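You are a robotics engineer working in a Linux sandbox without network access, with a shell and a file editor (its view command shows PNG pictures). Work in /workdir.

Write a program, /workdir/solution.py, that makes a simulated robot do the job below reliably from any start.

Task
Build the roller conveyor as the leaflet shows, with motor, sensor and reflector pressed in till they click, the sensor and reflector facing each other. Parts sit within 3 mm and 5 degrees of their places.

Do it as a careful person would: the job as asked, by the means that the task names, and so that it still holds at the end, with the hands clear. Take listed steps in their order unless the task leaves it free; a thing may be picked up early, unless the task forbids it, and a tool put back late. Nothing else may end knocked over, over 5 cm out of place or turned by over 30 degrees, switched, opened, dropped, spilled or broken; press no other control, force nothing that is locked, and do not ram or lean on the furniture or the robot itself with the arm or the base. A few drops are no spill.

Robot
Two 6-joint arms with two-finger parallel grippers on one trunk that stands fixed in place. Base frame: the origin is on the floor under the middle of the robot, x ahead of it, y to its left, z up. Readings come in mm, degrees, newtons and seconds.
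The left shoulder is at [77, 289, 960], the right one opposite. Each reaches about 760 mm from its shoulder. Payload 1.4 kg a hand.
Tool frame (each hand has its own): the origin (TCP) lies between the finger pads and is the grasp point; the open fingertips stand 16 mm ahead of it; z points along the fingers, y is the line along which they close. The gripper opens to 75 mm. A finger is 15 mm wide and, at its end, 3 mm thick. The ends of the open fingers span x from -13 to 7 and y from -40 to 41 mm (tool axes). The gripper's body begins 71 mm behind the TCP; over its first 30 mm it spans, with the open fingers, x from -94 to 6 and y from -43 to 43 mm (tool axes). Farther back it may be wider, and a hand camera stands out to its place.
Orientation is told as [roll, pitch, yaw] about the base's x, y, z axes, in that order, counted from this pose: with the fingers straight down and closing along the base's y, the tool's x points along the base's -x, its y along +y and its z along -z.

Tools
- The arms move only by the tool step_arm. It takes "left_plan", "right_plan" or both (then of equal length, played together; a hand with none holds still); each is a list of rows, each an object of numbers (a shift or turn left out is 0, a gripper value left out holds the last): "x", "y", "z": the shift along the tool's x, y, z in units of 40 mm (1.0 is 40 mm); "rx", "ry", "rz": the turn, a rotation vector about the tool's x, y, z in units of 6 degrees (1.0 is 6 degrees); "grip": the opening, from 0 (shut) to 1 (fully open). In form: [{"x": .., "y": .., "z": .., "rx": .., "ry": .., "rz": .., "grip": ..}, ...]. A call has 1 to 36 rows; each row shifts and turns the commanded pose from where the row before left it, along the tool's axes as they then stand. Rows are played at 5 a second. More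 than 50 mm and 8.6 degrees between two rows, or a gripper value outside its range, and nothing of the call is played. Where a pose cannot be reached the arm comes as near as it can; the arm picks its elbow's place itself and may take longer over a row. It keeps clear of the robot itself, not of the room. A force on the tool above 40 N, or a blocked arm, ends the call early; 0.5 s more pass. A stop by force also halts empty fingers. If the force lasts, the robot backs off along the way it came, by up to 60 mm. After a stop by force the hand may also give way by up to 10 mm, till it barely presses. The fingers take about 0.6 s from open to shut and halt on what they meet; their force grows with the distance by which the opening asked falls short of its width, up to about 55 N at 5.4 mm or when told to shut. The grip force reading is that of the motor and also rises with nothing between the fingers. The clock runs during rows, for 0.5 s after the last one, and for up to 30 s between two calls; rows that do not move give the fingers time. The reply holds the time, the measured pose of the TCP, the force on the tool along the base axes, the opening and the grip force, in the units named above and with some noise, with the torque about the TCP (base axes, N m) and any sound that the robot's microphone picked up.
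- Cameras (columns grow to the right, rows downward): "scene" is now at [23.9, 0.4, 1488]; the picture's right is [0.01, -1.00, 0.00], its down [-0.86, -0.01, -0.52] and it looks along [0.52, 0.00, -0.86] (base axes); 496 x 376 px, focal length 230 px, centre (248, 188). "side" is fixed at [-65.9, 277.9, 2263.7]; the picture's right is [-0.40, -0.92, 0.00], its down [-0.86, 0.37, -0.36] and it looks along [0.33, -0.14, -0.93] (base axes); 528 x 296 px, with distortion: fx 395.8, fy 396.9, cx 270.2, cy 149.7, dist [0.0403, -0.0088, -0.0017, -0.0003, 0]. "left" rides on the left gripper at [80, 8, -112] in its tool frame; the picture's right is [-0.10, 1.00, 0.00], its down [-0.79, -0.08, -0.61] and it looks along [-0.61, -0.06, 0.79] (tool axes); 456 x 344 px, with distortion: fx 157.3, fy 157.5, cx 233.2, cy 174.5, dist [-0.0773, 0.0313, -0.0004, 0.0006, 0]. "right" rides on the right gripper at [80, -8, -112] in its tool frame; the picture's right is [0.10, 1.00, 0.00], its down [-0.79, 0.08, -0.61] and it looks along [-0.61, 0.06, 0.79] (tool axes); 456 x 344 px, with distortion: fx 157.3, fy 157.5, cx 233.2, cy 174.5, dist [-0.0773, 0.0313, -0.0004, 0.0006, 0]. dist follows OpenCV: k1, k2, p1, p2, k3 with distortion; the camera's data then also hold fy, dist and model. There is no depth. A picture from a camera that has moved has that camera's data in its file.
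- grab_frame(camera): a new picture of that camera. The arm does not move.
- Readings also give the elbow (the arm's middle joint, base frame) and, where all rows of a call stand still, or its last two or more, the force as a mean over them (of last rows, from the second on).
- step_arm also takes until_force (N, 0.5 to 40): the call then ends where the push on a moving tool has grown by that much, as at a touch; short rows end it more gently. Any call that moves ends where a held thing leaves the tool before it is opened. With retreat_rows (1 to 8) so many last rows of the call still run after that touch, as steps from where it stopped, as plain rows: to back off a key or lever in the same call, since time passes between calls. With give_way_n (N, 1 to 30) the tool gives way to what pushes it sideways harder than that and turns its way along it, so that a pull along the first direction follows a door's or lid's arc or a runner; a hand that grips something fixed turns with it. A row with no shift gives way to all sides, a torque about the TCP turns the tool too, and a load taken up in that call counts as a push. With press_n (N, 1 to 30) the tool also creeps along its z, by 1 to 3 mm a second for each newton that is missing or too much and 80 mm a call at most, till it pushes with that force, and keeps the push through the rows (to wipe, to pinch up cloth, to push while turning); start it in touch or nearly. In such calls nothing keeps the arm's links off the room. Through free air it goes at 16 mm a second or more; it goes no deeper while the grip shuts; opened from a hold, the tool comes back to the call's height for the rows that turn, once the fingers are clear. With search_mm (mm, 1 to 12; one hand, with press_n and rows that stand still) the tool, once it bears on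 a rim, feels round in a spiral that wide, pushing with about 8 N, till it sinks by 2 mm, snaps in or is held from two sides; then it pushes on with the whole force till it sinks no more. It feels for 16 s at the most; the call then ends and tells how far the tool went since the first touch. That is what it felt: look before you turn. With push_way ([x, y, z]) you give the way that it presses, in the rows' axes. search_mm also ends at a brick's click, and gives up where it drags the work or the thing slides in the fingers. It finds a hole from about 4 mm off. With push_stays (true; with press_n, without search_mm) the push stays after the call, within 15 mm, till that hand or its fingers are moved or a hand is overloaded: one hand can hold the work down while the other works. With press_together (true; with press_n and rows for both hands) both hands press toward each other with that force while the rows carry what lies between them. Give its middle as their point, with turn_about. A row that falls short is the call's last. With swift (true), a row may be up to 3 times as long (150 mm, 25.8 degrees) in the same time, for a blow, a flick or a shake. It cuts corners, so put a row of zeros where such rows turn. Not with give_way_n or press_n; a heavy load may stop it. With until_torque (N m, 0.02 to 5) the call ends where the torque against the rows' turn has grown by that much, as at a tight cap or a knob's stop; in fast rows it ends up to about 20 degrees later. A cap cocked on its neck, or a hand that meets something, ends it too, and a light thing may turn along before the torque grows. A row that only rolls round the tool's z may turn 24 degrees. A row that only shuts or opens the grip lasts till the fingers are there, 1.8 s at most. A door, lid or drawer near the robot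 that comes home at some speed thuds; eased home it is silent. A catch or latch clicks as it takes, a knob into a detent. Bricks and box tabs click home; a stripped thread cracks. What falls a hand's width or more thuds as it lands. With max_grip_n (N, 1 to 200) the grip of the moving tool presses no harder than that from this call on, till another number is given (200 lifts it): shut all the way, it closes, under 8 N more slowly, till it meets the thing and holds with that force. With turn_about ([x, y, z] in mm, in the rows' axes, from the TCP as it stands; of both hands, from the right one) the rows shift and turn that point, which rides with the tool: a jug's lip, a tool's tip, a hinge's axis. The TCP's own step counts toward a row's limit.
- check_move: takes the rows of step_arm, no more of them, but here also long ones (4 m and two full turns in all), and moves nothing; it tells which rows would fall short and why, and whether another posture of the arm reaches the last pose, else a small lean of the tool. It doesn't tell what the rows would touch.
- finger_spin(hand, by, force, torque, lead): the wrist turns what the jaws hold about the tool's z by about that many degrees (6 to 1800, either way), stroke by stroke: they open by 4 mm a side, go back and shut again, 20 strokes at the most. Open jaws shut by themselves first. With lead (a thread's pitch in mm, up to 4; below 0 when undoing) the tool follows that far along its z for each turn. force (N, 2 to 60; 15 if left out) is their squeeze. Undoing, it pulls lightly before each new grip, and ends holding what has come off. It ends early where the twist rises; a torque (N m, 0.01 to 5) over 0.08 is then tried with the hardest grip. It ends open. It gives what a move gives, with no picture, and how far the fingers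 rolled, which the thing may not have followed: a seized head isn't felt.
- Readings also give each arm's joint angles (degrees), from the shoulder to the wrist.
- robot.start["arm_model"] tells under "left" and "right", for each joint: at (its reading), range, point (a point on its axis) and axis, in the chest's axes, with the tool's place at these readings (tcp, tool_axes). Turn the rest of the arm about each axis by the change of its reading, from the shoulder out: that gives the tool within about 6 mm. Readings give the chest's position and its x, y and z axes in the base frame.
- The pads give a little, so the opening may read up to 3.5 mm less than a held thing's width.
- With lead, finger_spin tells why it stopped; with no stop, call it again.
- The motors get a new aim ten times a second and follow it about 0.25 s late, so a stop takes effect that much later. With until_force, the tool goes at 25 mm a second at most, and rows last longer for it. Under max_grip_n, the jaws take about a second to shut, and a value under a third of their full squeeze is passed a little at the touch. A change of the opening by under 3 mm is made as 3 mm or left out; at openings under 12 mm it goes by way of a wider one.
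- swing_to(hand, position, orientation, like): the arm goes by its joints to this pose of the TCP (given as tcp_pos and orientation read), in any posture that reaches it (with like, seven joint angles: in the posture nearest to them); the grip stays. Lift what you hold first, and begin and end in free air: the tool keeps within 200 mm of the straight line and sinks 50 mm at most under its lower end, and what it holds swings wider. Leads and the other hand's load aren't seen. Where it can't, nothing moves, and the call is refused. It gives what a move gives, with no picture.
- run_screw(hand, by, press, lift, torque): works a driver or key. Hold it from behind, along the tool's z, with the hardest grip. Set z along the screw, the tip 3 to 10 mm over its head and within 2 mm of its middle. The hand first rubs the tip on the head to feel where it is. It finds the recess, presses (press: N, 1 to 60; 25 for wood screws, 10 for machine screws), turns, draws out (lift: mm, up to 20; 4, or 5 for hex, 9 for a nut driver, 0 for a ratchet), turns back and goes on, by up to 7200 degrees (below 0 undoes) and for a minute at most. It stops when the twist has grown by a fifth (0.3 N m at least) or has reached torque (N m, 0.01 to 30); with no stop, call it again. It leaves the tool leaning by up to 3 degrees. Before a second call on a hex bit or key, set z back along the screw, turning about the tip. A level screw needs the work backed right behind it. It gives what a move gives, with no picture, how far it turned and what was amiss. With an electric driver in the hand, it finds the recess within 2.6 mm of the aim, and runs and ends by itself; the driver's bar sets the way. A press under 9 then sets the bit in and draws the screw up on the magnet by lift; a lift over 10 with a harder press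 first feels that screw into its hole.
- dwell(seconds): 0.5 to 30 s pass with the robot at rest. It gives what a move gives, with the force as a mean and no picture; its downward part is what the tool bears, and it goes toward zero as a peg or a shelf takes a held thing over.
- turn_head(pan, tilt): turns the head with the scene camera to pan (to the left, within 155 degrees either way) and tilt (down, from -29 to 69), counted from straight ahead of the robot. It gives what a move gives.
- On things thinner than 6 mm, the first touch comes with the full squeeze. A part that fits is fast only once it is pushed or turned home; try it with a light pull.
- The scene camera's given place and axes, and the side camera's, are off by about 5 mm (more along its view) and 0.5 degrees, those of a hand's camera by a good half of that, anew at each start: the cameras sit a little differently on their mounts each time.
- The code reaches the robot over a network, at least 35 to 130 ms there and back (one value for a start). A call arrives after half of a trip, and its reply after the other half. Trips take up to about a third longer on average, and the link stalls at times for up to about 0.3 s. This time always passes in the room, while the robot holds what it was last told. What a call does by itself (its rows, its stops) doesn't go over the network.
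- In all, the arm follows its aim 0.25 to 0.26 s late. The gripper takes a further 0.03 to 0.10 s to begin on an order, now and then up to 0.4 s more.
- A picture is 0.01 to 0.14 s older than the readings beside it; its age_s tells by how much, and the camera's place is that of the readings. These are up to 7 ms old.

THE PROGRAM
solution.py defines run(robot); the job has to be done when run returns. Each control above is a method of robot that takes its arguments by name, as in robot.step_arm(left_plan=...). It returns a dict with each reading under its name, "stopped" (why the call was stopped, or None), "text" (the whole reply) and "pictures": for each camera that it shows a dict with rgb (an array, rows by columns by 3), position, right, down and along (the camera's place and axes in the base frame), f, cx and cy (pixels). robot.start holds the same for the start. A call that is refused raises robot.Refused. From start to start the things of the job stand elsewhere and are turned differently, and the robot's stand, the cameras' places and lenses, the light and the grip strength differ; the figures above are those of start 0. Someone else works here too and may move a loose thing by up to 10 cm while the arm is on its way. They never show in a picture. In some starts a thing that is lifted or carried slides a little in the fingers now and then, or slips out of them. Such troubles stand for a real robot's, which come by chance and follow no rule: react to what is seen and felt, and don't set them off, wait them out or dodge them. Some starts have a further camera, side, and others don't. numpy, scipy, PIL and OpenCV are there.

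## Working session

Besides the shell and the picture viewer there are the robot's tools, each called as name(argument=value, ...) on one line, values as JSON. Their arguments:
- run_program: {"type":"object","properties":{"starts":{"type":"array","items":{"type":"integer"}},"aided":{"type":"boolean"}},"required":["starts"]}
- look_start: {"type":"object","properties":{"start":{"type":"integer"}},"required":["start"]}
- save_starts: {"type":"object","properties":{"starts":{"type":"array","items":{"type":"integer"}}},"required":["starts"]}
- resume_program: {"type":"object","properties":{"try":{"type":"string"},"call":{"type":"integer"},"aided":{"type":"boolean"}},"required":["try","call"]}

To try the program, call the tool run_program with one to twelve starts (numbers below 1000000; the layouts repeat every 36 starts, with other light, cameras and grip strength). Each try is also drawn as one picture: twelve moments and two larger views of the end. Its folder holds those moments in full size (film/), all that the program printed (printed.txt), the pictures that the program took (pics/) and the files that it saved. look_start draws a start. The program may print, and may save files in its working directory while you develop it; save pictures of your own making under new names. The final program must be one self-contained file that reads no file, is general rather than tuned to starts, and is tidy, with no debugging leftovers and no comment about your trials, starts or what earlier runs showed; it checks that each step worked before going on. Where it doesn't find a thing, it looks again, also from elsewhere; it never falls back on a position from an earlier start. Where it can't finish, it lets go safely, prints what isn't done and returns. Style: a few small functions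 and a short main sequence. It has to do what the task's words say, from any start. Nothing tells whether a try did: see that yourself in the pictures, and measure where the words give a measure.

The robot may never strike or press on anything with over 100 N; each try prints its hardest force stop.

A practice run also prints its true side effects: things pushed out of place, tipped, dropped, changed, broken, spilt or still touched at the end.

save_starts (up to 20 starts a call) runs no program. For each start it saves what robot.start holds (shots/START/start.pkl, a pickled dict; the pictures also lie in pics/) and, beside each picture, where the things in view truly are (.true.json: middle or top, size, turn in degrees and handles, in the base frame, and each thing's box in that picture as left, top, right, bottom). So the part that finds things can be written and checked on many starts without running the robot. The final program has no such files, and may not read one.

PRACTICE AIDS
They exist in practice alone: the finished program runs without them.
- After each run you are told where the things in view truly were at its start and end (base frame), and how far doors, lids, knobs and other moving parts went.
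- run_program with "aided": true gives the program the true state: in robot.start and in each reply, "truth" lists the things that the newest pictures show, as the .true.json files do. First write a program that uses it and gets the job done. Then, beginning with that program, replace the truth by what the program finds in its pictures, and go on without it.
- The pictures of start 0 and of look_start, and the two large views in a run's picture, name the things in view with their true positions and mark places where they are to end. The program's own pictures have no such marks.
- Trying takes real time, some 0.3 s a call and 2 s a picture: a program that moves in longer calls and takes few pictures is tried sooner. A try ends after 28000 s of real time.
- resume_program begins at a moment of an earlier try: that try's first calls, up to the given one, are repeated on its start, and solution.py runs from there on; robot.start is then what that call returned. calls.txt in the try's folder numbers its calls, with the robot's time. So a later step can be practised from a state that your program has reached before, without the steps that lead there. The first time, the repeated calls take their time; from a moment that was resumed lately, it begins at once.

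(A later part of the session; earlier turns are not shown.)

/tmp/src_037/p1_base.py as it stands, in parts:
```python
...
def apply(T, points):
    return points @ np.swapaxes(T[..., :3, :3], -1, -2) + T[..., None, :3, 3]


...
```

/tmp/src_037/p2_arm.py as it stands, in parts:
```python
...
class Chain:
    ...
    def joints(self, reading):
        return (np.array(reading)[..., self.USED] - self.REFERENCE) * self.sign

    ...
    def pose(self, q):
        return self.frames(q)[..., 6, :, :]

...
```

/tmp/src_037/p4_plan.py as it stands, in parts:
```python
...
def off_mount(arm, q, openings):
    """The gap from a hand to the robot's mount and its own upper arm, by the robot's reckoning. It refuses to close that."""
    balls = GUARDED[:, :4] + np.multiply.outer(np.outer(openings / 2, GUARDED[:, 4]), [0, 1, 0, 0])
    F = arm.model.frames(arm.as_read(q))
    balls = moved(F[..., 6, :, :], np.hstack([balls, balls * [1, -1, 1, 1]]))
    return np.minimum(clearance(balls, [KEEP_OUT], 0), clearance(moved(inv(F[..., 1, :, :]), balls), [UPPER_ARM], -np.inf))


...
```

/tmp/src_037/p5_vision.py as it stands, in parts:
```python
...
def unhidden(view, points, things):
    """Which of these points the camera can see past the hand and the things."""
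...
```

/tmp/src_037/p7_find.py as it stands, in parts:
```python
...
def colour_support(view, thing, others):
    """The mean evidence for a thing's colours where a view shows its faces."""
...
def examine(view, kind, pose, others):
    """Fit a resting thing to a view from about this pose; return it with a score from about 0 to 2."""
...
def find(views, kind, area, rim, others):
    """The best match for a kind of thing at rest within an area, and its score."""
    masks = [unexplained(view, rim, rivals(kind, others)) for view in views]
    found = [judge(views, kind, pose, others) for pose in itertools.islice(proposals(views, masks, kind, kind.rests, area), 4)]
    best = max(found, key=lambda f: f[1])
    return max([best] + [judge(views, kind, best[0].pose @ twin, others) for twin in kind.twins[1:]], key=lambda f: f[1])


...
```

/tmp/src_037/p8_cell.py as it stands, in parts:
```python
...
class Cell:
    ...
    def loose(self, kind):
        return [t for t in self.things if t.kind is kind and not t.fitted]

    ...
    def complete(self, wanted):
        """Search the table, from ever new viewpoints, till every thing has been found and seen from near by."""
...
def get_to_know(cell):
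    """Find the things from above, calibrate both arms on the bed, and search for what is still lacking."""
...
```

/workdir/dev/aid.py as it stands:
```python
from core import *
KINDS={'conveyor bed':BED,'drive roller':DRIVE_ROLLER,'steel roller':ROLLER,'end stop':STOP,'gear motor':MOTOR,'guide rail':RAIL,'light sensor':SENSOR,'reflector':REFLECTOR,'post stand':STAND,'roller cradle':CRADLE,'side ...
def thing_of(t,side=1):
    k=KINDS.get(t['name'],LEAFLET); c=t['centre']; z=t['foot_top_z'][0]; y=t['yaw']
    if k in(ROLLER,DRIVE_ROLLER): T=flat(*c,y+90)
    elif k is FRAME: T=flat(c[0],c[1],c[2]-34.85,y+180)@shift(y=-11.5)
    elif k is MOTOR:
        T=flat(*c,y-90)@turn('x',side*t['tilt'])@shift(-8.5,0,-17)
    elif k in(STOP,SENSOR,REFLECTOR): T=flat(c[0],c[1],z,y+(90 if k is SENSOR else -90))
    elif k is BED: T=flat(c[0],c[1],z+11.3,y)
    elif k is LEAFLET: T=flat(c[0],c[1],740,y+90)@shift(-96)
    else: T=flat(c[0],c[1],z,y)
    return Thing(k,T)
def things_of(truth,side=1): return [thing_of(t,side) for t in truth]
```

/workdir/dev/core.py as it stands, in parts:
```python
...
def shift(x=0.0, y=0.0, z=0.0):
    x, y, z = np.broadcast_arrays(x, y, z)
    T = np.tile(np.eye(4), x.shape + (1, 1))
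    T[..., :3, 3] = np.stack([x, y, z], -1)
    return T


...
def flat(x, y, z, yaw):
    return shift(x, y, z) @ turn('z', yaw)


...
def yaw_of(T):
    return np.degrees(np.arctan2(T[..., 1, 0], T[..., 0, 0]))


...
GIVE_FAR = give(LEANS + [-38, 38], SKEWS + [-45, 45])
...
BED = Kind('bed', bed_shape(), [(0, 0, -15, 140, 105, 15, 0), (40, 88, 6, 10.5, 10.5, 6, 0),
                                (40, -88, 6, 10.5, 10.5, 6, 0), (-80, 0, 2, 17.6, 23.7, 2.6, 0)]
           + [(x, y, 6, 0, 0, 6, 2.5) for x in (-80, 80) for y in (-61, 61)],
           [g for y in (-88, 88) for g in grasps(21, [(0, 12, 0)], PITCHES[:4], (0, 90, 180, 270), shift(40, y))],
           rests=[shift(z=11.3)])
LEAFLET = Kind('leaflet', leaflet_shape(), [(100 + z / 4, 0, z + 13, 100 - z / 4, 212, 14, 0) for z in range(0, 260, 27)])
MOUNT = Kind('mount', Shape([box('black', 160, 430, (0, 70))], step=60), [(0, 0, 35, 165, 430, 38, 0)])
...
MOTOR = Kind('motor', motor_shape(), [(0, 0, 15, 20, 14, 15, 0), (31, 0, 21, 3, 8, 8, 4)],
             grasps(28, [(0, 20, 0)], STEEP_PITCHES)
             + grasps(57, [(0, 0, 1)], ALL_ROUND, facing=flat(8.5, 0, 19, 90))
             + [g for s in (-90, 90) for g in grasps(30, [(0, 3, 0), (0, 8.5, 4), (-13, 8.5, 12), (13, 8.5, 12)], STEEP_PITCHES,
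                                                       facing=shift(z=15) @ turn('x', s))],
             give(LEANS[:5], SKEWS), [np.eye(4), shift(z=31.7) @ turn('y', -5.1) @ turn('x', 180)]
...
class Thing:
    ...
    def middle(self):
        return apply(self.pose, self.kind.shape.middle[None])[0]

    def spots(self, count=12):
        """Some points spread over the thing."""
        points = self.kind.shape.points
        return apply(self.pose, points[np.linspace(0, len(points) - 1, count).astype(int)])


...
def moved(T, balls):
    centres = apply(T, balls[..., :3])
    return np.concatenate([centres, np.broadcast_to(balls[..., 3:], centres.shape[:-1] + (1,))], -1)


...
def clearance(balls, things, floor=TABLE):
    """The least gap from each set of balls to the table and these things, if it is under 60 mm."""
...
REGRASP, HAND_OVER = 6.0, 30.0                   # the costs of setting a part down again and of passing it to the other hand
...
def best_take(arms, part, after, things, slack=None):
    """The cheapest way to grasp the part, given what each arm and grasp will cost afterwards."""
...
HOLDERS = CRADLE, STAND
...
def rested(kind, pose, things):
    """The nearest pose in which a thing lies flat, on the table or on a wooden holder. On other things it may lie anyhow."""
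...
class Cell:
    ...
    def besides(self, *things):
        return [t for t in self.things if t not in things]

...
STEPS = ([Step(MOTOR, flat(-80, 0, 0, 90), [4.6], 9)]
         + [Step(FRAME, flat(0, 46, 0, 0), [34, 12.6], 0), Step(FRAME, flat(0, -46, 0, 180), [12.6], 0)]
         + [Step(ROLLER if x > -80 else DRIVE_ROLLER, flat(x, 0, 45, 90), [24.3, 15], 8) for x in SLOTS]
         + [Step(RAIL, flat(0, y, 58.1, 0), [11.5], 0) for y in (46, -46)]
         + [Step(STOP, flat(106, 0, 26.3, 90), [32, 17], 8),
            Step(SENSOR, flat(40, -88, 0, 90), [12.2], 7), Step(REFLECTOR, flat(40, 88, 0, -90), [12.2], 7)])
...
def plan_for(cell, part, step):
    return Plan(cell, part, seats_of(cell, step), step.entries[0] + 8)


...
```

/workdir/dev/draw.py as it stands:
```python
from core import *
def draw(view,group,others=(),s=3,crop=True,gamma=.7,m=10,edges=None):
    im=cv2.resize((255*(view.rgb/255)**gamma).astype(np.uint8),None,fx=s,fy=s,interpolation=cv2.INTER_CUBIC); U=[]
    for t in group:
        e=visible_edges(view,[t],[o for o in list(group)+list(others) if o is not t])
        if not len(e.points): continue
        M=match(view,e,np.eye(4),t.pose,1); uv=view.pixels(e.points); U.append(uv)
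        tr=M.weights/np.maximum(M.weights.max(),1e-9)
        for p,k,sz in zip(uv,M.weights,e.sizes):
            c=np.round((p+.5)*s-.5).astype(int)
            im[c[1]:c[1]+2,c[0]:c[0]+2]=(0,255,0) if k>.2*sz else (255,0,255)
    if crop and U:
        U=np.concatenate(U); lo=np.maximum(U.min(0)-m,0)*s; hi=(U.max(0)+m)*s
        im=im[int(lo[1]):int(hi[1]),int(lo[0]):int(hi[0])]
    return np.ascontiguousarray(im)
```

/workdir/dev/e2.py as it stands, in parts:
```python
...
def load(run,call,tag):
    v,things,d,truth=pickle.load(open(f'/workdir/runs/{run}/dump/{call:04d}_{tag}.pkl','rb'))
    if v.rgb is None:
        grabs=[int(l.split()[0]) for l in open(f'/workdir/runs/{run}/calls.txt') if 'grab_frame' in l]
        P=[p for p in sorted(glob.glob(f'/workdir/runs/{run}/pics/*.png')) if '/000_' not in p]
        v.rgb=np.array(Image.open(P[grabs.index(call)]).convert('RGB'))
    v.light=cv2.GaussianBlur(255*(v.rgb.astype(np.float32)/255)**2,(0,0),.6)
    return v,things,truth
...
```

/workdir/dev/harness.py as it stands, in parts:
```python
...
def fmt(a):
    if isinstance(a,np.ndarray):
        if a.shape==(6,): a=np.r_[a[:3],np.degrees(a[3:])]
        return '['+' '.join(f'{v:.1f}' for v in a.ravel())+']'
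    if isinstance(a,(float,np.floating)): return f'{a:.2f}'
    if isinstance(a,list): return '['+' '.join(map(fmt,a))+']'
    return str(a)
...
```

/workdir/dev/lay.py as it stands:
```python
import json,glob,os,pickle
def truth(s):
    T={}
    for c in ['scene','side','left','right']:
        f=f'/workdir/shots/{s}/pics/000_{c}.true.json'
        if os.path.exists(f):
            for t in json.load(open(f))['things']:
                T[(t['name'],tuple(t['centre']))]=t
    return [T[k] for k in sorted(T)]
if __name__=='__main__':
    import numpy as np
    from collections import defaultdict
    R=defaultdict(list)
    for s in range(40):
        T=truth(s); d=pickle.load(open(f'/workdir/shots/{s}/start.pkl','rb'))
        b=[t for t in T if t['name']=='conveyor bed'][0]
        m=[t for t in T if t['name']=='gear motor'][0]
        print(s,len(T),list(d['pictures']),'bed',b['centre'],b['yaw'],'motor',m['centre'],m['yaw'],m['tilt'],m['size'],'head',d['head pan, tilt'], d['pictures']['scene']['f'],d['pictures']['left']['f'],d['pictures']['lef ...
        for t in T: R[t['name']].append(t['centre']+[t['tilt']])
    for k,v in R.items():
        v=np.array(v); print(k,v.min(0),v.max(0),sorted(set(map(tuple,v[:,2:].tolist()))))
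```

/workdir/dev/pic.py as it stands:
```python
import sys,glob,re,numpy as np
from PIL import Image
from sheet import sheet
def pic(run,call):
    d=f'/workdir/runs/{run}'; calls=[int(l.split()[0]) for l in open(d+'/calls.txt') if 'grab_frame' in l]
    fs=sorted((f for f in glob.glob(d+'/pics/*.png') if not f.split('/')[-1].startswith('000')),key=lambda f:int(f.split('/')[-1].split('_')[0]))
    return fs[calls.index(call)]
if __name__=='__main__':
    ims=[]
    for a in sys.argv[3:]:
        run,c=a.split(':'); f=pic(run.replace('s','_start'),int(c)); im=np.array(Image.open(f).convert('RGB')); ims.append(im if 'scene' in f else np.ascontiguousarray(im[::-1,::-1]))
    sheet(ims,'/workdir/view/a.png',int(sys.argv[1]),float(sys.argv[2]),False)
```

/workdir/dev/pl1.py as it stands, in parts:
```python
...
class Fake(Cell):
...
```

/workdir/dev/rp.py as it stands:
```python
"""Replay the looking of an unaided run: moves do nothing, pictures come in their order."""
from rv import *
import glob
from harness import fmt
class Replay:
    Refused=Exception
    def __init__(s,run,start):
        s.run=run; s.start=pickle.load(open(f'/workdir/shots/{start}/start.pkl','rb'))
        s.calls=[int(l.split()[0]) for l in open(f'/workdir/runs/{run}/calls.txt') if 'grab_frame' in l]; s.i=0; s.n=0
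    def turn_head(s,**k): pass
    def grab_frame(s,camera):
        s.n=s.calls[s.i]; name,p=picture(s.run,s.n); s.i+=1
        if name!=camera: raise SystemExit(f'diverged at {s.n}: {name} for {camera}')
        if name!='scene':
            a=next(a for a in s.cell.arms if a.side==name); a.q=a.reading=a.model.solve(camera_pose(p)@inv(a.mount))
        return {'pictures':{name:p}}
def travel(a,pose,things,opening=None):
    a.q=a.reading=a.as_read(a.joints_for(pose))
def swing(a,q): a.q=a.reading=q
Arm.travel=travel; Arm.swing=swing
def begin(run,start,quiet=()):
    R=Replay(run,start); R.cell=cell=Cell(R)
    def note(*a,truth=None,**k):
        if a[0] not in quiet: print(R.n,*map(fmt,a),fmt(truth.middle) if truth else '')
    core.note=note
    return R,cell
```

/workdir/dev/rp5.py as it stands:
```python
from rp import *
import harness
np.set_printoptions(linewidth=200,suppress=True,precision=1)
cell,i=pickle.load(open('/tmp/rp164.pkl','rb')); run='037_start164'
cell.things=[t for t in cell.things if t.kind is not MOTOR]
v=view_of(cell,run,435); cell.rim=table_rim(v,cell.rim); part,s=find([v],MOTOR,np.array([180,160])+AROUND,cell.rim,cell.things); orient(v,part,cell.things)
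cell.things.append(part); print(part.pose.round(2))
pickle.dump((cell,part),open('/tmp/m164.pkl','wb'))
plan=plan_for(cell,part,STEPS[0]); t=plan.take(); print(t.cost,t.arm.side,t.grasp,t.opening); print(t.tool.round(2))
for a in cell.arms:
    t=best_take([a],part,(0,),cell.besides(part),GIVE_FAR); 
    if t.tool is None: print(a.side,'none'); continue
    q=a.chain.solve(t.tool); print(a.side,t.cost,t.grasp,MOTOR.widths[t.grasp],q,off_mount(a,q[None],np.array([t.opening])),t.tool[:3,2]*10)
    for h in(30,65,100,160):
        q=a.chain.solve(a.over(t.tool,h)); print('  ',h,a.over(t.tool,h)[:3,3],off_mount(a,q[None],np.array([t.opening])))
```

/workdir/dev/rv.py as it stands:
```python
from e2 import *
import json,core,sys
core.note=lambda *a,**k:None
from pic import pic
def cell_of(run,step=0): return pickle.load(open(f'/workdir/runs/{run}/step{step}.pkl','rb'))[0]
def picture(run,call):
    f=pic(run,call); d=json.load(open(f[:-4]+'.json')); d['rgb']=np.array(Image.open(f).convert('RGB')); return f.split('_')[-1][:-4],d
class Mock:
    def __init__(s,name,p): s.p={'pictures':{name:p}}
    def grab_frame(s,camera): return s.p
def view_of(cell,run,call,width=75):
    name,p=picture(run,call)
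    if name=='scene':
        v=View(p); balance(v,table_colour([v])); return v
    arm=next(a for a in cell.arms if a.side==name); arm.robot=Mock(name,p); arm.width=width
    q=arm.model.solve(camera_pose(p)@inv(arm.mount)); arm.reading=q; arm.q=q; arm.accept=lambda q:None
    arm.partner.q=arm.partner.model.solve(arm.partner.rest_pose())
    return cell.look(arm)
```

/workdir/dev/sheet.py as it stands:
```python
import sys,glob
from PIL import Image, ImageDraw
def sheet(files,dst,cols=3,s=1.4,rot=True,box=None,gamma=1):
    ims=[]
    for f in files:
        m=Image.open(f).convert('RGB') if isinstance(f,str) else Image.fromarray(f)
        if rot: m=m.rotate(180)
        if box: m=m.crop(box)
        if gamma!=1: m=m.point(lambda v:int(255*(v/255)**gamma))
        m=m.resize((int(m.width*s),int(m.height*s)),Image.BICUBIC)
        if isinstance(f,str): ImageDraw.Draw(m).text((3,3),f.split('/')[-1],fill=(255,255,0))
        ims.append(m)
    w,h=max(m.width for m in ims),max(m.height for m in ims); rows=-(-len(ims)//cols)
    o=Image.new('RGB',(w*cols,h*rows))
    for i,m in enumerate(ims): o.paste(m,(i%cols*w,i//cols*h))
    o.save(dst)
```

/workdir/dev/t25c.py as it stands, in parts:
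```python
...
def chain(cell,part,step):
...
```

View /workdir/view/a.png

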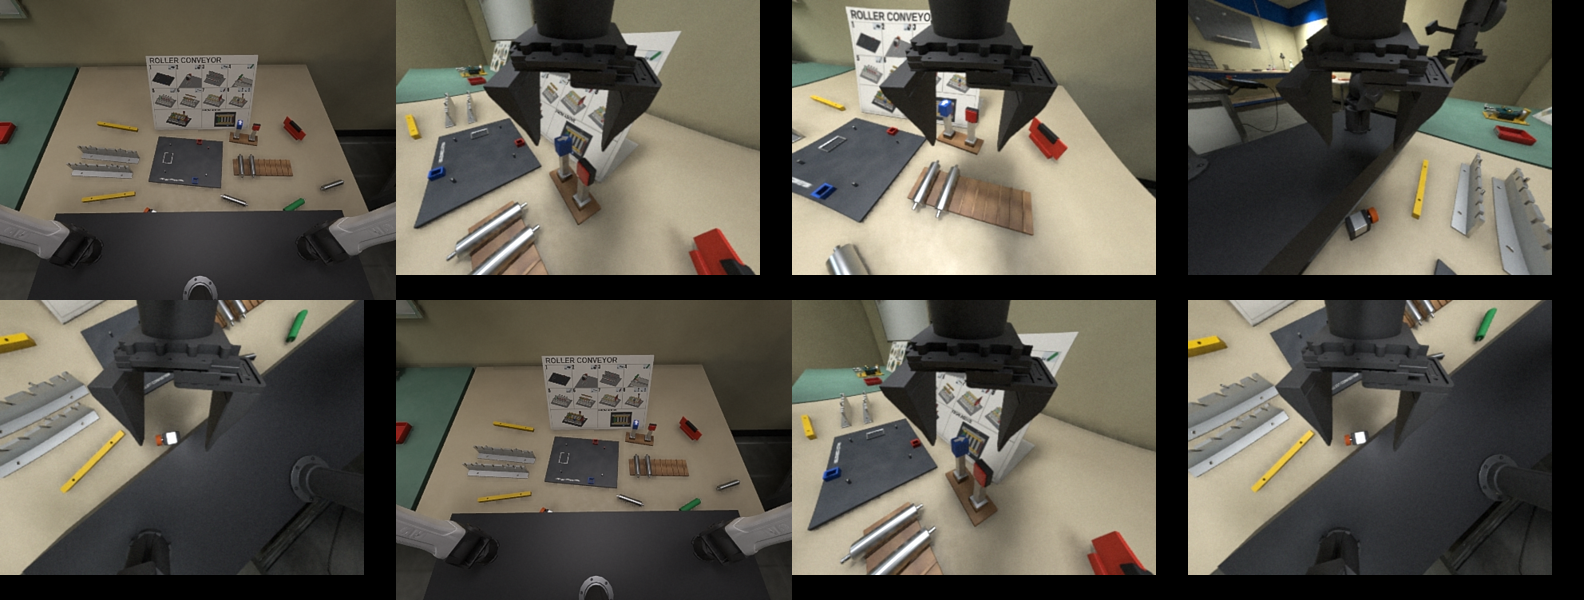

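```bash
cd /workdir/dev; sed -i "s/^pickle.dump((cell,part).*/for a in cell.arms: a.robot=None; a.__dict__.pop('accept',0)\npickle.dump((cell,part),open('\/tmp\/m164.pkl','wb'))/; s/; python pic.*//" rp5.py; python rp5.py
```

```text
[[  0.4  -0.9   0.  176.9]
 [  0.9   0.4  -0.  152.2]
 [  0.    0.    1.  738. ]
 [  0.    0.    0.    1. ]]
148.6931436058216 left 11 52.0
[[ -0.5  -0.7  -0.5 180.9]
 [ -0.7   0.6  -0.3 154.8]
 [  0.6   0.2  -0.8 764.6]
 [  0.    0.    0.    1. ]]
left 142.57787077084149 11 28 [-15.   34.3  49.8 -58.1 -26.   61.4] [-5.8] [-4.8 -3.2 -8.2]
   30 [191.  154.7 794.5] [-3.9]
   65 [201.  154.7 829.5] [4.9]
   100 [213.  154.7 864.5] [18.]
   160 [181.  154.7 924.6] [43.7]
right none
```

```bash
cd /workdir/runs; grep -h -E "refresh" 03[356]_start*/notes.txt | head -3; for f in 02[69]_start*/notes.txt 03[0356]_start*/notes.txt; do awk -v f=${f%%/*} '/ refresh /{n=NF; for(i=1;i<=NF;i++) if($i=="off") n=i-1; d=$n; s=$(n-1); if(d>35 && s>0.75){printf "%s %s %s %.0f; ", f,$1,$4,d}}' $f; done | sed 's/_start/s/g' | fold -w 220
```

```text
79 192s refresh side frame 1.00 0.58 6.16 off [-2.7 -7.1 -1.6]
82 201s refresh guide rail 1.00 1.35 3.81 off [-2.9 -4.3 -0.9]
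85 210s refresh side frame 1.00 0.71 1.57 off [-1.7 -4.9 -1.1]
026s15 239 motor 59; 026s2 605 sensor 43; 029s13 123 motor 49; 029s13 146 motor 50; 029s13 170 motor 50; 029s13 196 motor 51; 029s13 221 motor 53; 029s13 245 motor 51; 029s13 268 motor 48; 029s13 292 motor 54; 029s13 316
 motor 49; 029s13 342 motor 47; 029s13 365 motor 50; 029s20 168 side 246; 029s9 552 sensor 43; 030s26 904 guide 85; 030s28 339 sensor 129; 030s33 511 sensor 39; 030s7 83 reflector 138; 033s103 101 motor 58; 033s72 98 mot
or 69; 033s74 719 sensor 42; 033s75 633 guide 97; 033s80 124 motor 68; 033s80 682 cradle 64; 033s83 122 motor 90; 035s114 269 side 246; 035s125 84 reflector 137; 035s125 156 end 37; 035s128 103 reflector 137; 035s129 84 
reflector 156; 035s129 117 motor 88; 035s131 95 reflector 142; 035s131 98 motor 138; 035s134 82 steel 48; 035s138 86 reflector 137; 036s112 109 reflector 147; 036s145 82 sensor 59; 036s151 86 reflector 136; 036s152 88 re
flector 133; 
```

```bash
cd /workdir/dev; cat > mv1.py <<'EOF'
from pl1 import *
import core
core.note=lambda *a,**k:None
rng=np.random.default_rng(int(sys.argv[2])); kind=vars(core)[sys.argv[1]]; N=int(sys.argv[3]); res=[]; bad=[]
step=next(s for s in STEPS if s.kind is kind)
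for s in range(36):
    cell=Fake(s)
    for part in [t for t in cell.things if t.kind is kind]:
        home=part.pose; plan=plan_for(cell,part,step); after=np.minimum(plan.seated,REGRASP+3)
        for k in range(N):
            for _ in range(50):
                a=rng.uniform(0,6.28); r=rng.uniform(50,100); c=home[:3,3]
                part.pose=shift(*c)@flat(r*np.cos(a),r*np.sin(a),0,rng.uniform(-30,30))@shift(*-c)@home
                part.pose=rested(kind,part.pose,[])
                P=part.spots(30)
                if P[:,0].min()>150 and clearance(moved(part.pose,kind.balls),cell.besides(part),0)>8 and -620<P[:,1].min() and P[:,1].max()<680: break
            else: continue
            t=best_take(cell.arms,part,after,cell.besides(part))
            if t.cost>45 and kind is MOTOR: t=best_take(cell.arms,part,after,cell.besides(part),GIVE_FAR)
            if t.cost>45:
                t2=best_take(cell.arms,part,after,[x for x in cell.besides(part) if x.kind in(BED,LEAFLET,MOUNT,*HOLDERS)],GIVE_FAR if kind is MOTOR else None)
                if t2.cost>45: bad.append((s,part.pose)); print(s,part.middle.round(),round(yaw_of(part.pose)),round(t.cost,0),round(t2.cost,0),'d',min(norm(part.middle[:2]-a.chain.base[:2]) for a in cell.arms).round(),flush=True)
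            res.append(t.cost)
        part.pose=home
res=np.array(res); print(kind.name,len(res),'>24',(res>24).mean().round(3),'>45',(res>45).mean().round(3),'inf',np.isinf(res).mean().round(3),'hopeless',round(len(bad)/len(res),3))
pickle.dump(bad,open(f'/tmp/bad_{sys.argv[1]}.pkl','wb'))
EOF
(timeout 550 python mv1.py MOTOR 0 8 > /tmp/mv_m.txt &  timeout 550 python mv1.py ROLLER 0 2 > /tmp/mv_r.txt; wait); cat /tmp/mv_m.txt /tmp/mv_r.txt
```

```text
14 [ 799. -371.  754.] -138 inf inf d 743.0
14 [ 809. -319.  754.] -150 inf inf d 750.0
14 [ 797. -386.  754.] -135 inf inf d 741.0
26 [ 172. -110.  754.] 87 213.0 213.0 d 220.0
26 [170. -88. 754.] 109 127.0 127.0 d 239.0
motor 288 >24 0.087 >45 0.042 inf 0.01 hopeless 0.017
1 [ 174. -269.  751.] 113 64.0 64.0 d 118.0
5 [ 172. -265.  751.] -86 160.0 160.0 d 117.0
6 [165.  80. 751.] 94 inf inf d 244.0
17 [ 755. -231.  751.] -92 inf inf d 699.0
28 [ 785. -264.  751.] 36 73.0 46.0 d 726.0
30 [ 168. -294.  751.] -85 239.0 239.0 d 108.0
30 [171. 127. 751.] -87 211.0 211.0 d 205.0
35 [ 764. -343.  751.] 116 inf inf d 706.0
steel roller 255 >24 0.071 >45 0.035 inf 0.012 hopeless 0.031
```

```bash
cd /workdir/runs; for s in 157 161 163; do echo $s $(awk '$4=="turn_head"{printf "%s(%ds) ",$1,$2}' 037_start$s/calls.txt); done; n=$(awk '$4=="turn_head" && $1>100{print $1; exit}' 037_start161/calls.txt); sed -n "$((n-32)),$((n+2))p" 037_start161/calls.txt | tr '\n' ';'
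```

```text
157 3(4s) 70(187s) 512(1091s) 519(1108s) 707(1415s) 731(1468s)
161 3(4s) 65(141s) 67(142s) 223(466s) 453(867s)
163 3(4s) 5(18s) 7(25s) 71(156s) 73(157s) 209(524s) 211(526s) 279(707s) 309(802s) 346(932s) 754(1704s)
191 402.3 s step_arm;192 403.9 s step_arm;193 405.4 s step_arm;194 409.0 s step_arm;195 410.8 s step_arm;196 410.8 s grab_frame;197 418.7 s step_arm;198 420.7 s step_arm;199 421.4 s swing_to;200 423.2 s step_arm;201 424.2 s step_arm;202 425.4 s step_arm;203 427.8 s step_arm;204 427.8 s grab_frame;205 435.5 s step_arm;206 436.2 s swing_to;207 436.3 s grab_frame;208 443.5 s step_arm;209 444.3 s swing_to;210 444.3 s grab_frame;211 446.9 s step_arm;212 446.9 s grab_frame;213 449.0 s step_arm;214 449.0 s grab_frame;215 450.5 s step_arm;216 452.8 s step_arm;217 453.8 s step_arm;218 456.1 s step_arm;219 456.9 s swing_to;220 457.9 s step_arm;221 464.6 s step_arm;222 465.4 s swing_to;223 466.5 s turn_head;224 466.5 s grab_frame;225 471.1 s step_arm;
```

```bash
cd /workdir/dev; sed -n "425,456p" ../runs/037_start161/calls.txt | tr '\n' ';'; G=$(awk '$4=="grab_frame" && $1>432 && $1<453{print "037s161:"$1}' ../runs/037_start161/calls.txt | tail -4); python pic.py 4 0.85 037s161:207 037s161:210 037s161:214 037s161:224 $G
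```

```text
425 821.3 s step_arm;426 821.3 s grab_frame;427 822.9 s step_arm;428 823.0 s grab_frame;429 824.0 s step_arm;430 824.0 s grab_frame;431 825.7 s step_arm;432 829.2 s step_arm;433 836.8 s step_arm;434 836.9 s grab_frame;435 838.5 s step_arm;436 838.5 s grab_frame;437 839.8 s step_arm;438 839.8 s grab_frame;439 841.9 s step_arm;440 841.9 s grab_frame;441 843.5 s step_arm;442 843.6 s grab_frame;443 845.2 s step_arm;444 845.2 s grab_frame;445 846.3 s step_arm;446 848.2 s step_arm;447 849.0 s swing_to;448 850.0 s step_arm;449 856.5 s step_arm;450 857.5 s swing_to;451 865.3 s step_arm;452 866.3 s step_arm;453 867.3 s turn_head;454 867.4 s grab_frame;455 882.2 s step_arm;456 884.4 s step_arm;
```

View /workdir/view/a.png

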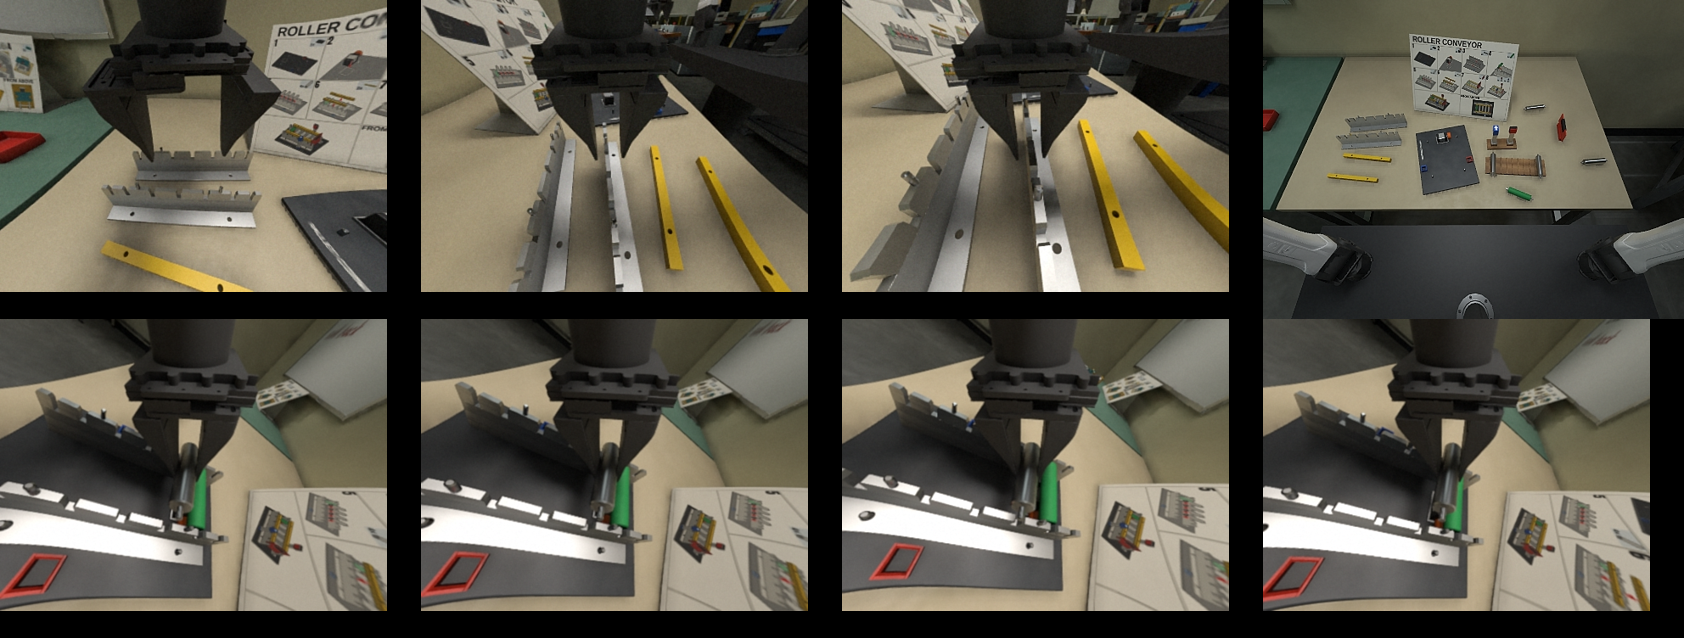

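```bash
cd /workdir/dev; awk '$4=="grab_frame" && $1>73 && $1<420{printf "%s ",$1}' ../runs/037_start163/calls.txt; echo;  awk '$4=="grab_frame" && $1>490 && $1<760{printf "%s ",$1}' ../runs/037_start157/calls.txt; G=$(awk '$4=="grab_frame" && ($1==74||$1>195 && $1<215||$1>268&&$1<282||$1>298&&$1<312||$1>335&&$1<349){print "037s163:"$1}' ../runs/037_start163/calls.txt); echo; echo $G; python pic.py 5 0.75 $G
```

```text
74 77 80 83 86 88 93 96 99 102 105 108 111 114 117 120 123 126 129 132 135 138 141 144 147 150 155 160 163 167 172 175 178 181 183 188 191 200 203 210 212 215 218 221 224 227 229 232 234 242 245 247 249 253 256 270 273 280 284 287 292 294 297 302 310 313 316 318 321 323 326 332 335 347 350 362 365 371 375 377 379 383 389 390 392 394 396 398 400 402 404 410 
492 495 509 513 516 520 522 525 530 533 535 537 540 545 546 548 550 552 554 558 560 562 564 566 568 570 572 574 576 580 581 584 585 588 589 592 593 594 595 600 601 603 604 606 608 612 614 615 617 619 621 623 625 627 629 631 636 637 640 641 644 645 648 649 650 651 655 656 662 666 669 672 675 678 681 695 698 701 704 708 711 714 719 722 724 732 735 738 743 746 748 750 753 758 759 
037s163:74 037s163:200 037s163:203 037s163:210 037s163:212 037s163:270 037s163:273 037s163:280 037s163:302 037s163:310 037s163:347
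```

View /workdir/view/a.png

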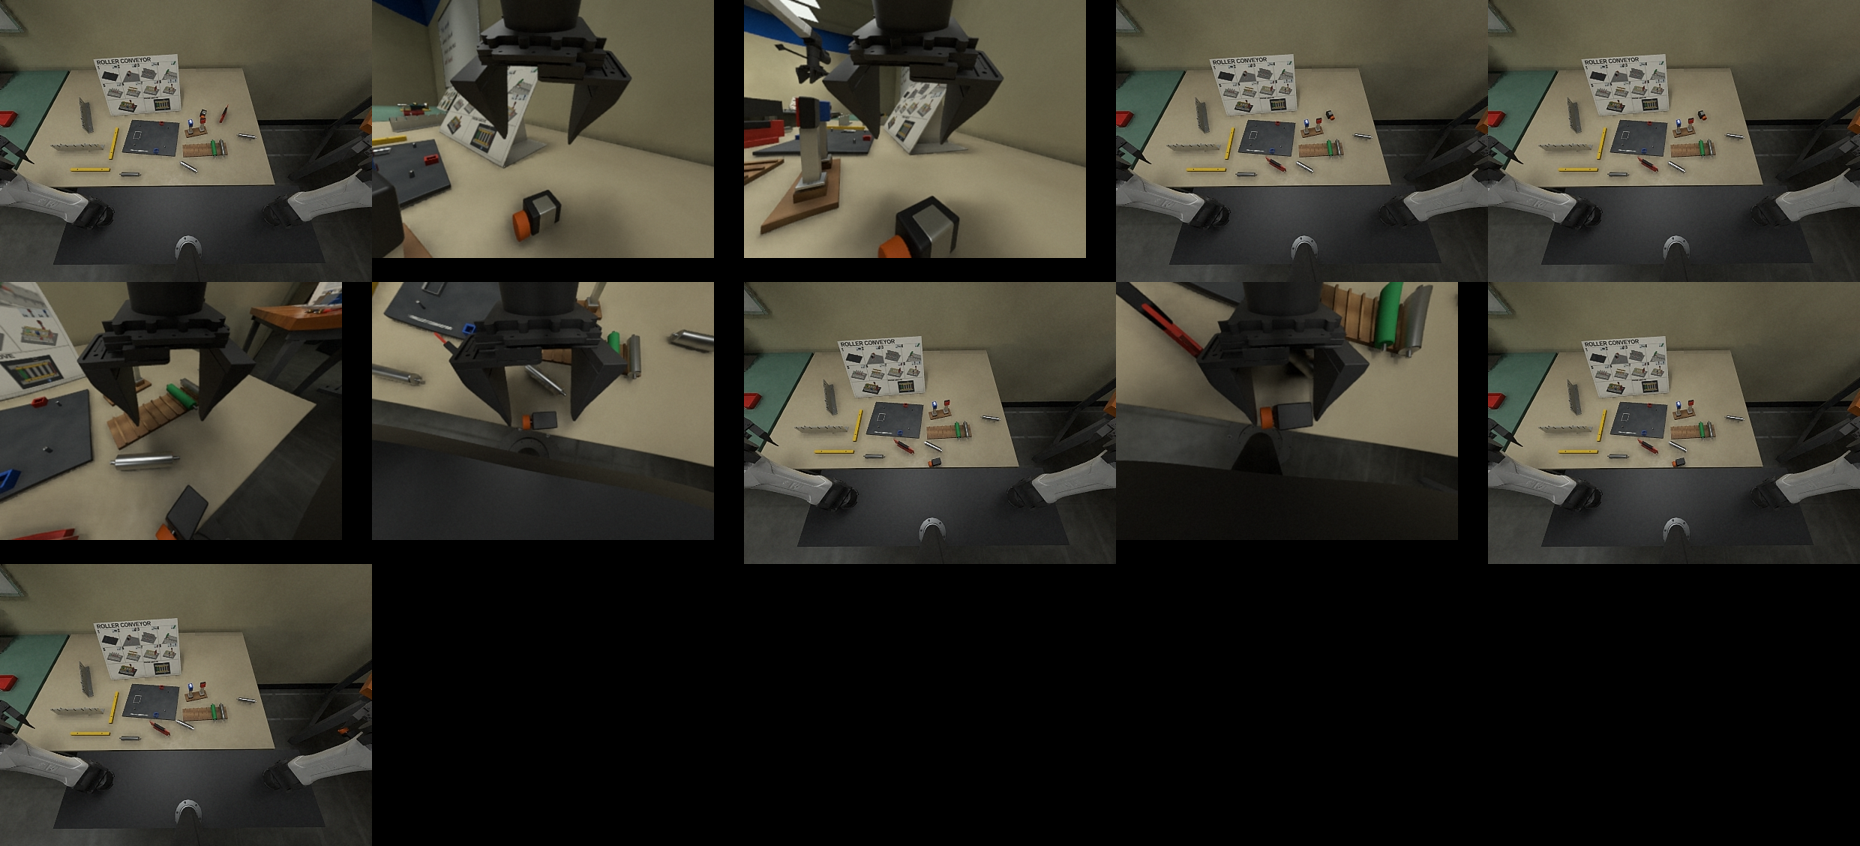

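```bash
cd /workdir/dev; sed -n "310,366p" ../runs/037_start163/calls.txt | sed 's/step_arm/s/; s/grab_frame/G/; s/ s / /' | tr '\n' ';'; python pic.py 4 0.9 037s163:313 037s163:316 037s163:318 037s163:323 037s163:326 037s163:332 037s163:335 037s163:350
```

```text
310 802.2 G;311 809.0 s;312 809.9 swing_to;313 810.0 G;314 813.5 s;315 814.4 swing_to;316 814.5 G;317 821.1 s;318 821.2 G;319 856.6 s;320 857.4 swing_to;321 857.5 G;322 859.8 s;323 860.0 G;324 862.0 s;325 863.3 s;326 863.4 G;327 865.2 s;328 866.4 s;329 867.6 s;330 869.4 s;331 871.4 s;332 871.5 G;333 903.5 s;334 906.7 s;335 906.8 G;336 909.0 s;337 911.0 s;338 913.0 s;339 914.9 s;340 915.9 s;341 918.8 s;342 919.6 swing_to;343 920.6 s;344 928.6 s;345 931.1 s;346 932.2 turn_head;347 932.3 G;348 954.7 s;349 957.7 s;350 957.8 G;351 960.0 s;352 961.6 s;353 963.2 s;354 964.4 s;355 966.4 s;356 967.4 s;357 968.6 s;358 971.5 s;359 979.5 s;360 980.7 s;361 981.5 swing_to;362 981.6 G;363 985.6 s;364 986.4 swing_to;365 986.5 G;366 994.4 s;
```

View /workdir/view/a.png

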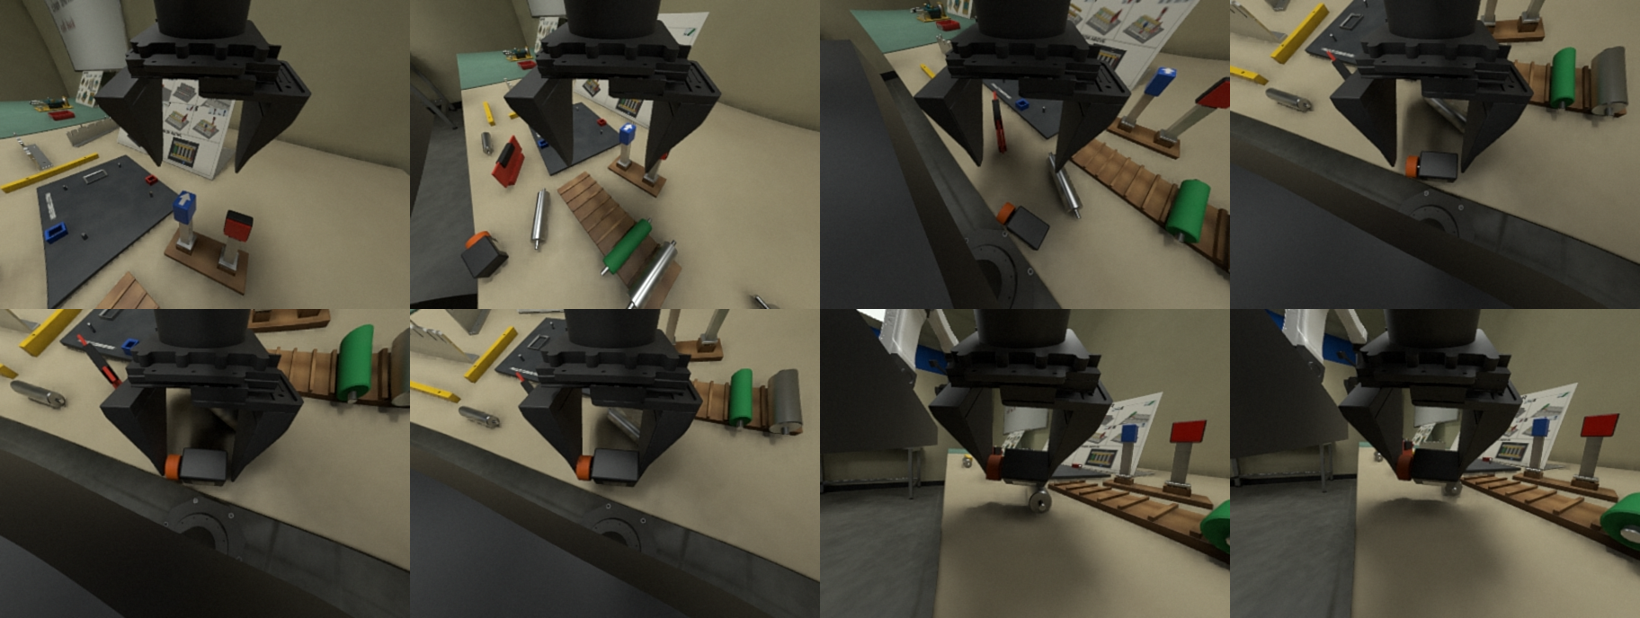

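```bash
cd /workdir/dev; cat > rp6.py <<'EOF'
from rp import *
s=int(sys.argv[1]); R,cell=begin(f'037_start{s}',s,('twins','bedview','calib'))
get_to_know(cell)
import harness
rob=cell.robot
for a in cell.arms: a.robot=None
cell.robot=None
pickle.dump((cell,R.i),open(f'/tmp/rp{s}.pkl','wb'))
cell.robot=rob
for a in cell.arms: a.robot=rob
cell.complete(MOTOR); print([k.name for k in cell.put_off],[(t.kind.name,fmt(t.middle)) for t in cell.things if t.kind in ROLLERS])
EOF
(python rp6.py 163 > /tmp/a163.txt 2>&1 & python rp6.py 157 > /tmp/a157.txt 2>&1; wait); cut -c1-250 /tmp/a163.txt | sed -E 's/(\[[-0-9. ]+\]) \[[-0-9. ]+\]/\1/' | grep -v -E "refresh .* (1\.[0-9]+|0\.[6-9][0-9]) [0-9.]+ \[" | grep -v "0.70 0.[0-4]" | uniq -f1 | head -70
```

```text
4 find bed 0.50 1.29 [471.0 186.2 754.8]
4 find leaflet 0.50 0.75 [728.9 245.0 872.4]
4 find guide rail 0.80 1.01 [283.3 470.2 748.0]
4 find guide rail 0.80 0.90 [434.5 387.7 748.2]
4 find cradle 0.80 1.17 [393.8 -99.0 745.1]
4 find stand 0.80 1.15 [507.3 -55.5 744.2]
4 find end stop 0.80 0.88 [613.2 -221.0 770.0]
4 find sensor 0.80 0.58 [546.6 -65.5 752.3]
4 find reflector 0.80 0.72 [618.4 -101.4 748.9]
4 find side frame 0.80 0.91 [613.3 585.2 775.3]
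4 find side frame 0.80 0.65 [405.5 557.0 775.1]
4 find drive roller 0.80 0.99 [396.0 -141.6 759.1]
4 find steel roller 0.80 1.05 [258.9 269.5 751.0]
4 find steel roller 0.80 0.83 [297.3 -11.8 751.0]
4 find steel roller 0.80 0.78 [473.8 -332.5 751.0]
4 find motor 0.80 0.89 [621.6 -103.0 754.2]
4 find sensor 0.65 0.58 [546.6 -65.5 752.3]
4 find reflector 0.65 0.34 [411.3 -190.5 760.9]
4 find side frame 0.65 0.65 [405.5 557.0 775.1]
4 find steel roller 0.65 0.78 [473.8 -332.5 751.0]
4 find steel roller 0.65 0.62 [399.2 -192.5 759.1]
6 find sensor 0.80 0.65 [553.1 -62.2 752.8]
6 find reflector 0.80 0.34 [479.7 -36.0 761.2]
6 find steel roller 0.80 0.71 [404.0 -186.2 759.0]
6 find sensor 0.65 0.65 [553.1 -62.2 752.8]
6 find reflector 0.65 0.34 [479.7 -36.0 761.2]
6 find steel roller 0.65 0.71 [404.0 -186.2 759.0]
8 find reflector 0.80 0.32 [483.7 -76.2 761.0]
8 find reflector 0.65 0.32 [483.7 -76.2 761.0]
72 follow 1.28 0.49 [471.2 186.5 754.7]
74 find reflector 0.80 0.42 [484.2 -63.2 761.1]
74 find reflector 0.65 0.42 [484.2 -63.2 761.1]
77 spot [616.0 583.2 776.3] side frame 1 
77 find reflector 0.55 0.42 [484.2 -63.2 761.1]
80 refresh side frame 1.00 0.36 5.40 [408.4 560.0 773.9]
80 refresh side frame 0.79 0.56 6.72 [617.8 582.1 774.6]
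80 spot [405.5 557.0 775.1] side frame 1 
83 refresh side frame 0.82 0.41 4.99 [409.2 559.3 775.6]
83 spot [409.2 559.3 775.6] side frame 2 
86 refresh side frame 0.73 0.54 2.15 [408.8 560.7 775.1]
86 spot [408.8 560.7 775.1] side frame 3 
86 find reflector 0.55 0.42 [484.2 -63.2 761.1]
88 refresh steel roller 1.00 0.58 2.82 [260.9 269.0 750.6]
88 spot [260.9 269.0 750.6] steel roller 1 
diverged at 93: right for left
```

```bash
cd /workdir/dev; cat > rp7.py <<'EOF'
from rp import *
import harness
np.set_printoptions(linewidth=200,suppress=True,precision=2)
cell,i=pickle.load(open('/tmp/rp163.pkl','rb')); run='037_start163'
for c in (326,332,335,350,362):
    v=view_of(cell,run,c,57); a=cell.arms[picture(run,c)[0]=='right']; print(c,a.side,a.pose[:3,3].round(),a.pose[:3,2],a.joints.round(),off_mount(a,a.joints[None],np.array([57])))
    t,s=find([v],ROLLER,np.array([300,0])+AROUND,cell.rim,[x for x in cell.things if x.kind not in ROLLERS]); print('   roller',t.middle.round(),round(s,2),round(yaw_of(t.pose)))
for c in (74,210,280,310,347):
    v=view_of(cell,run,c); t,s=find([v],ROLLER,np.array([300,0])+AROUND,cell.rim,[x for x in cell.things if x.kind not in ROLLERS]); print(c,'   roller',t.middle.round(),round(s,2),round(yaw_of(t.pose)))
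EOF
python rp7.py
```

```text
326 right [229. -22. 760.] [-0.33 -0.   -0.94] [ 48.  52.  -1. -37.  15. -29.] [53.91]
   roller [261. -86. 751.] 0.34 -30
332 right [234. -17. 798.] [-0.31  0.02 -0.95] [ 48.  46.  -3. -32.  15. -29.] [50.72]
   roller [231. -39. 751.] 0.32 -70
335 right [274. -33. 781.] [ 0.37  0.63 -0.68] [  48.   21.   59. -126.    9.    7.] [19.38]
   roller [283. -62. 753.] 0.37 62
350 right [273. -37. 778.] [ 0.35  0.61 -0.71] [  48.   20.   57. -121.    9.    7.] [19.2]
   roller [265. -84. 751.] 0.31 51
362 right [507. -41. 929.] [ 0.37  0.21 -0.9 ] [ 31.  51. -45. -31.   0.  -2.] [60.]
   roller [426.  33. 751.] 0.32 -4
74    roller [299. -11. 751.] 0.9 59
210    roller [299. -11. 751.] 0.9 59
280    roller [310. -17. 751.] 0.8 60
310    roller [309. -20. 751.] 0.74 62
347    roller [328.   6. 751.] 0.73 61
```

```bash
cd /workdir/dev; cat > rp8.py <<'EOF'
from rp import *
import harness
from draw import draw
from sheet import sheet
cell,i=pickle.load(open('/tmp/rp163.pkl','rb')); run='037_start163'
calls=[int(l.split()[0]) for l in open(f'/workdir/runs/{run}/calls.txt') if 'grab_frame' in l]
part=min(cell.loose(ROLLER),key=lambda t:norm(t.middle-[297,-12,751])); ims=[]
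for c in [c for c in calls if 74<c<182]:
    v=view_of(cell,run,c); O=cell.besides(part)
    shown=unhidden(v,apply(part.pose,ROLLER.shape.points[::4]),O).mean(); d=norm(part.middle-v.pose[:3,3])
    if shown>.5 and d<420:
        t,s=examine(v,ROLLER,part.pose,O); print(c,round(shown,2),round(d),round(s,2),round(colour_support(v,t,O),2),t.middle.round())
        ims.append(np.ascontiguousarray(draw(v,[t],s=1,crop=False)[::-1,::-1]))
sheet(ims[:8],'/workdir/view/a.png',4,1,False)
EOF
python rp8.py
```

```text
88 1.0 415 0.68 0.03 [295.  -6. 751.]
93 1.0 267 0.48 -0.01 [299. -11. 751.]
96 1.0 191 0.46 0.03 [302. -11. 751.]
99 1.0 190 0.51 -0.01 [300. -10. 749.]
105 1.0 279 0.62 -0.02 [300. -14. 751.]
135 1.0 391 0.96 0.0 [299. -10. 751.]
141 1.0 310 0.72 -0.03 [300. -13. 751.]
160 1.0 326 0.87 -0.03 [300. -12. 751.]
```

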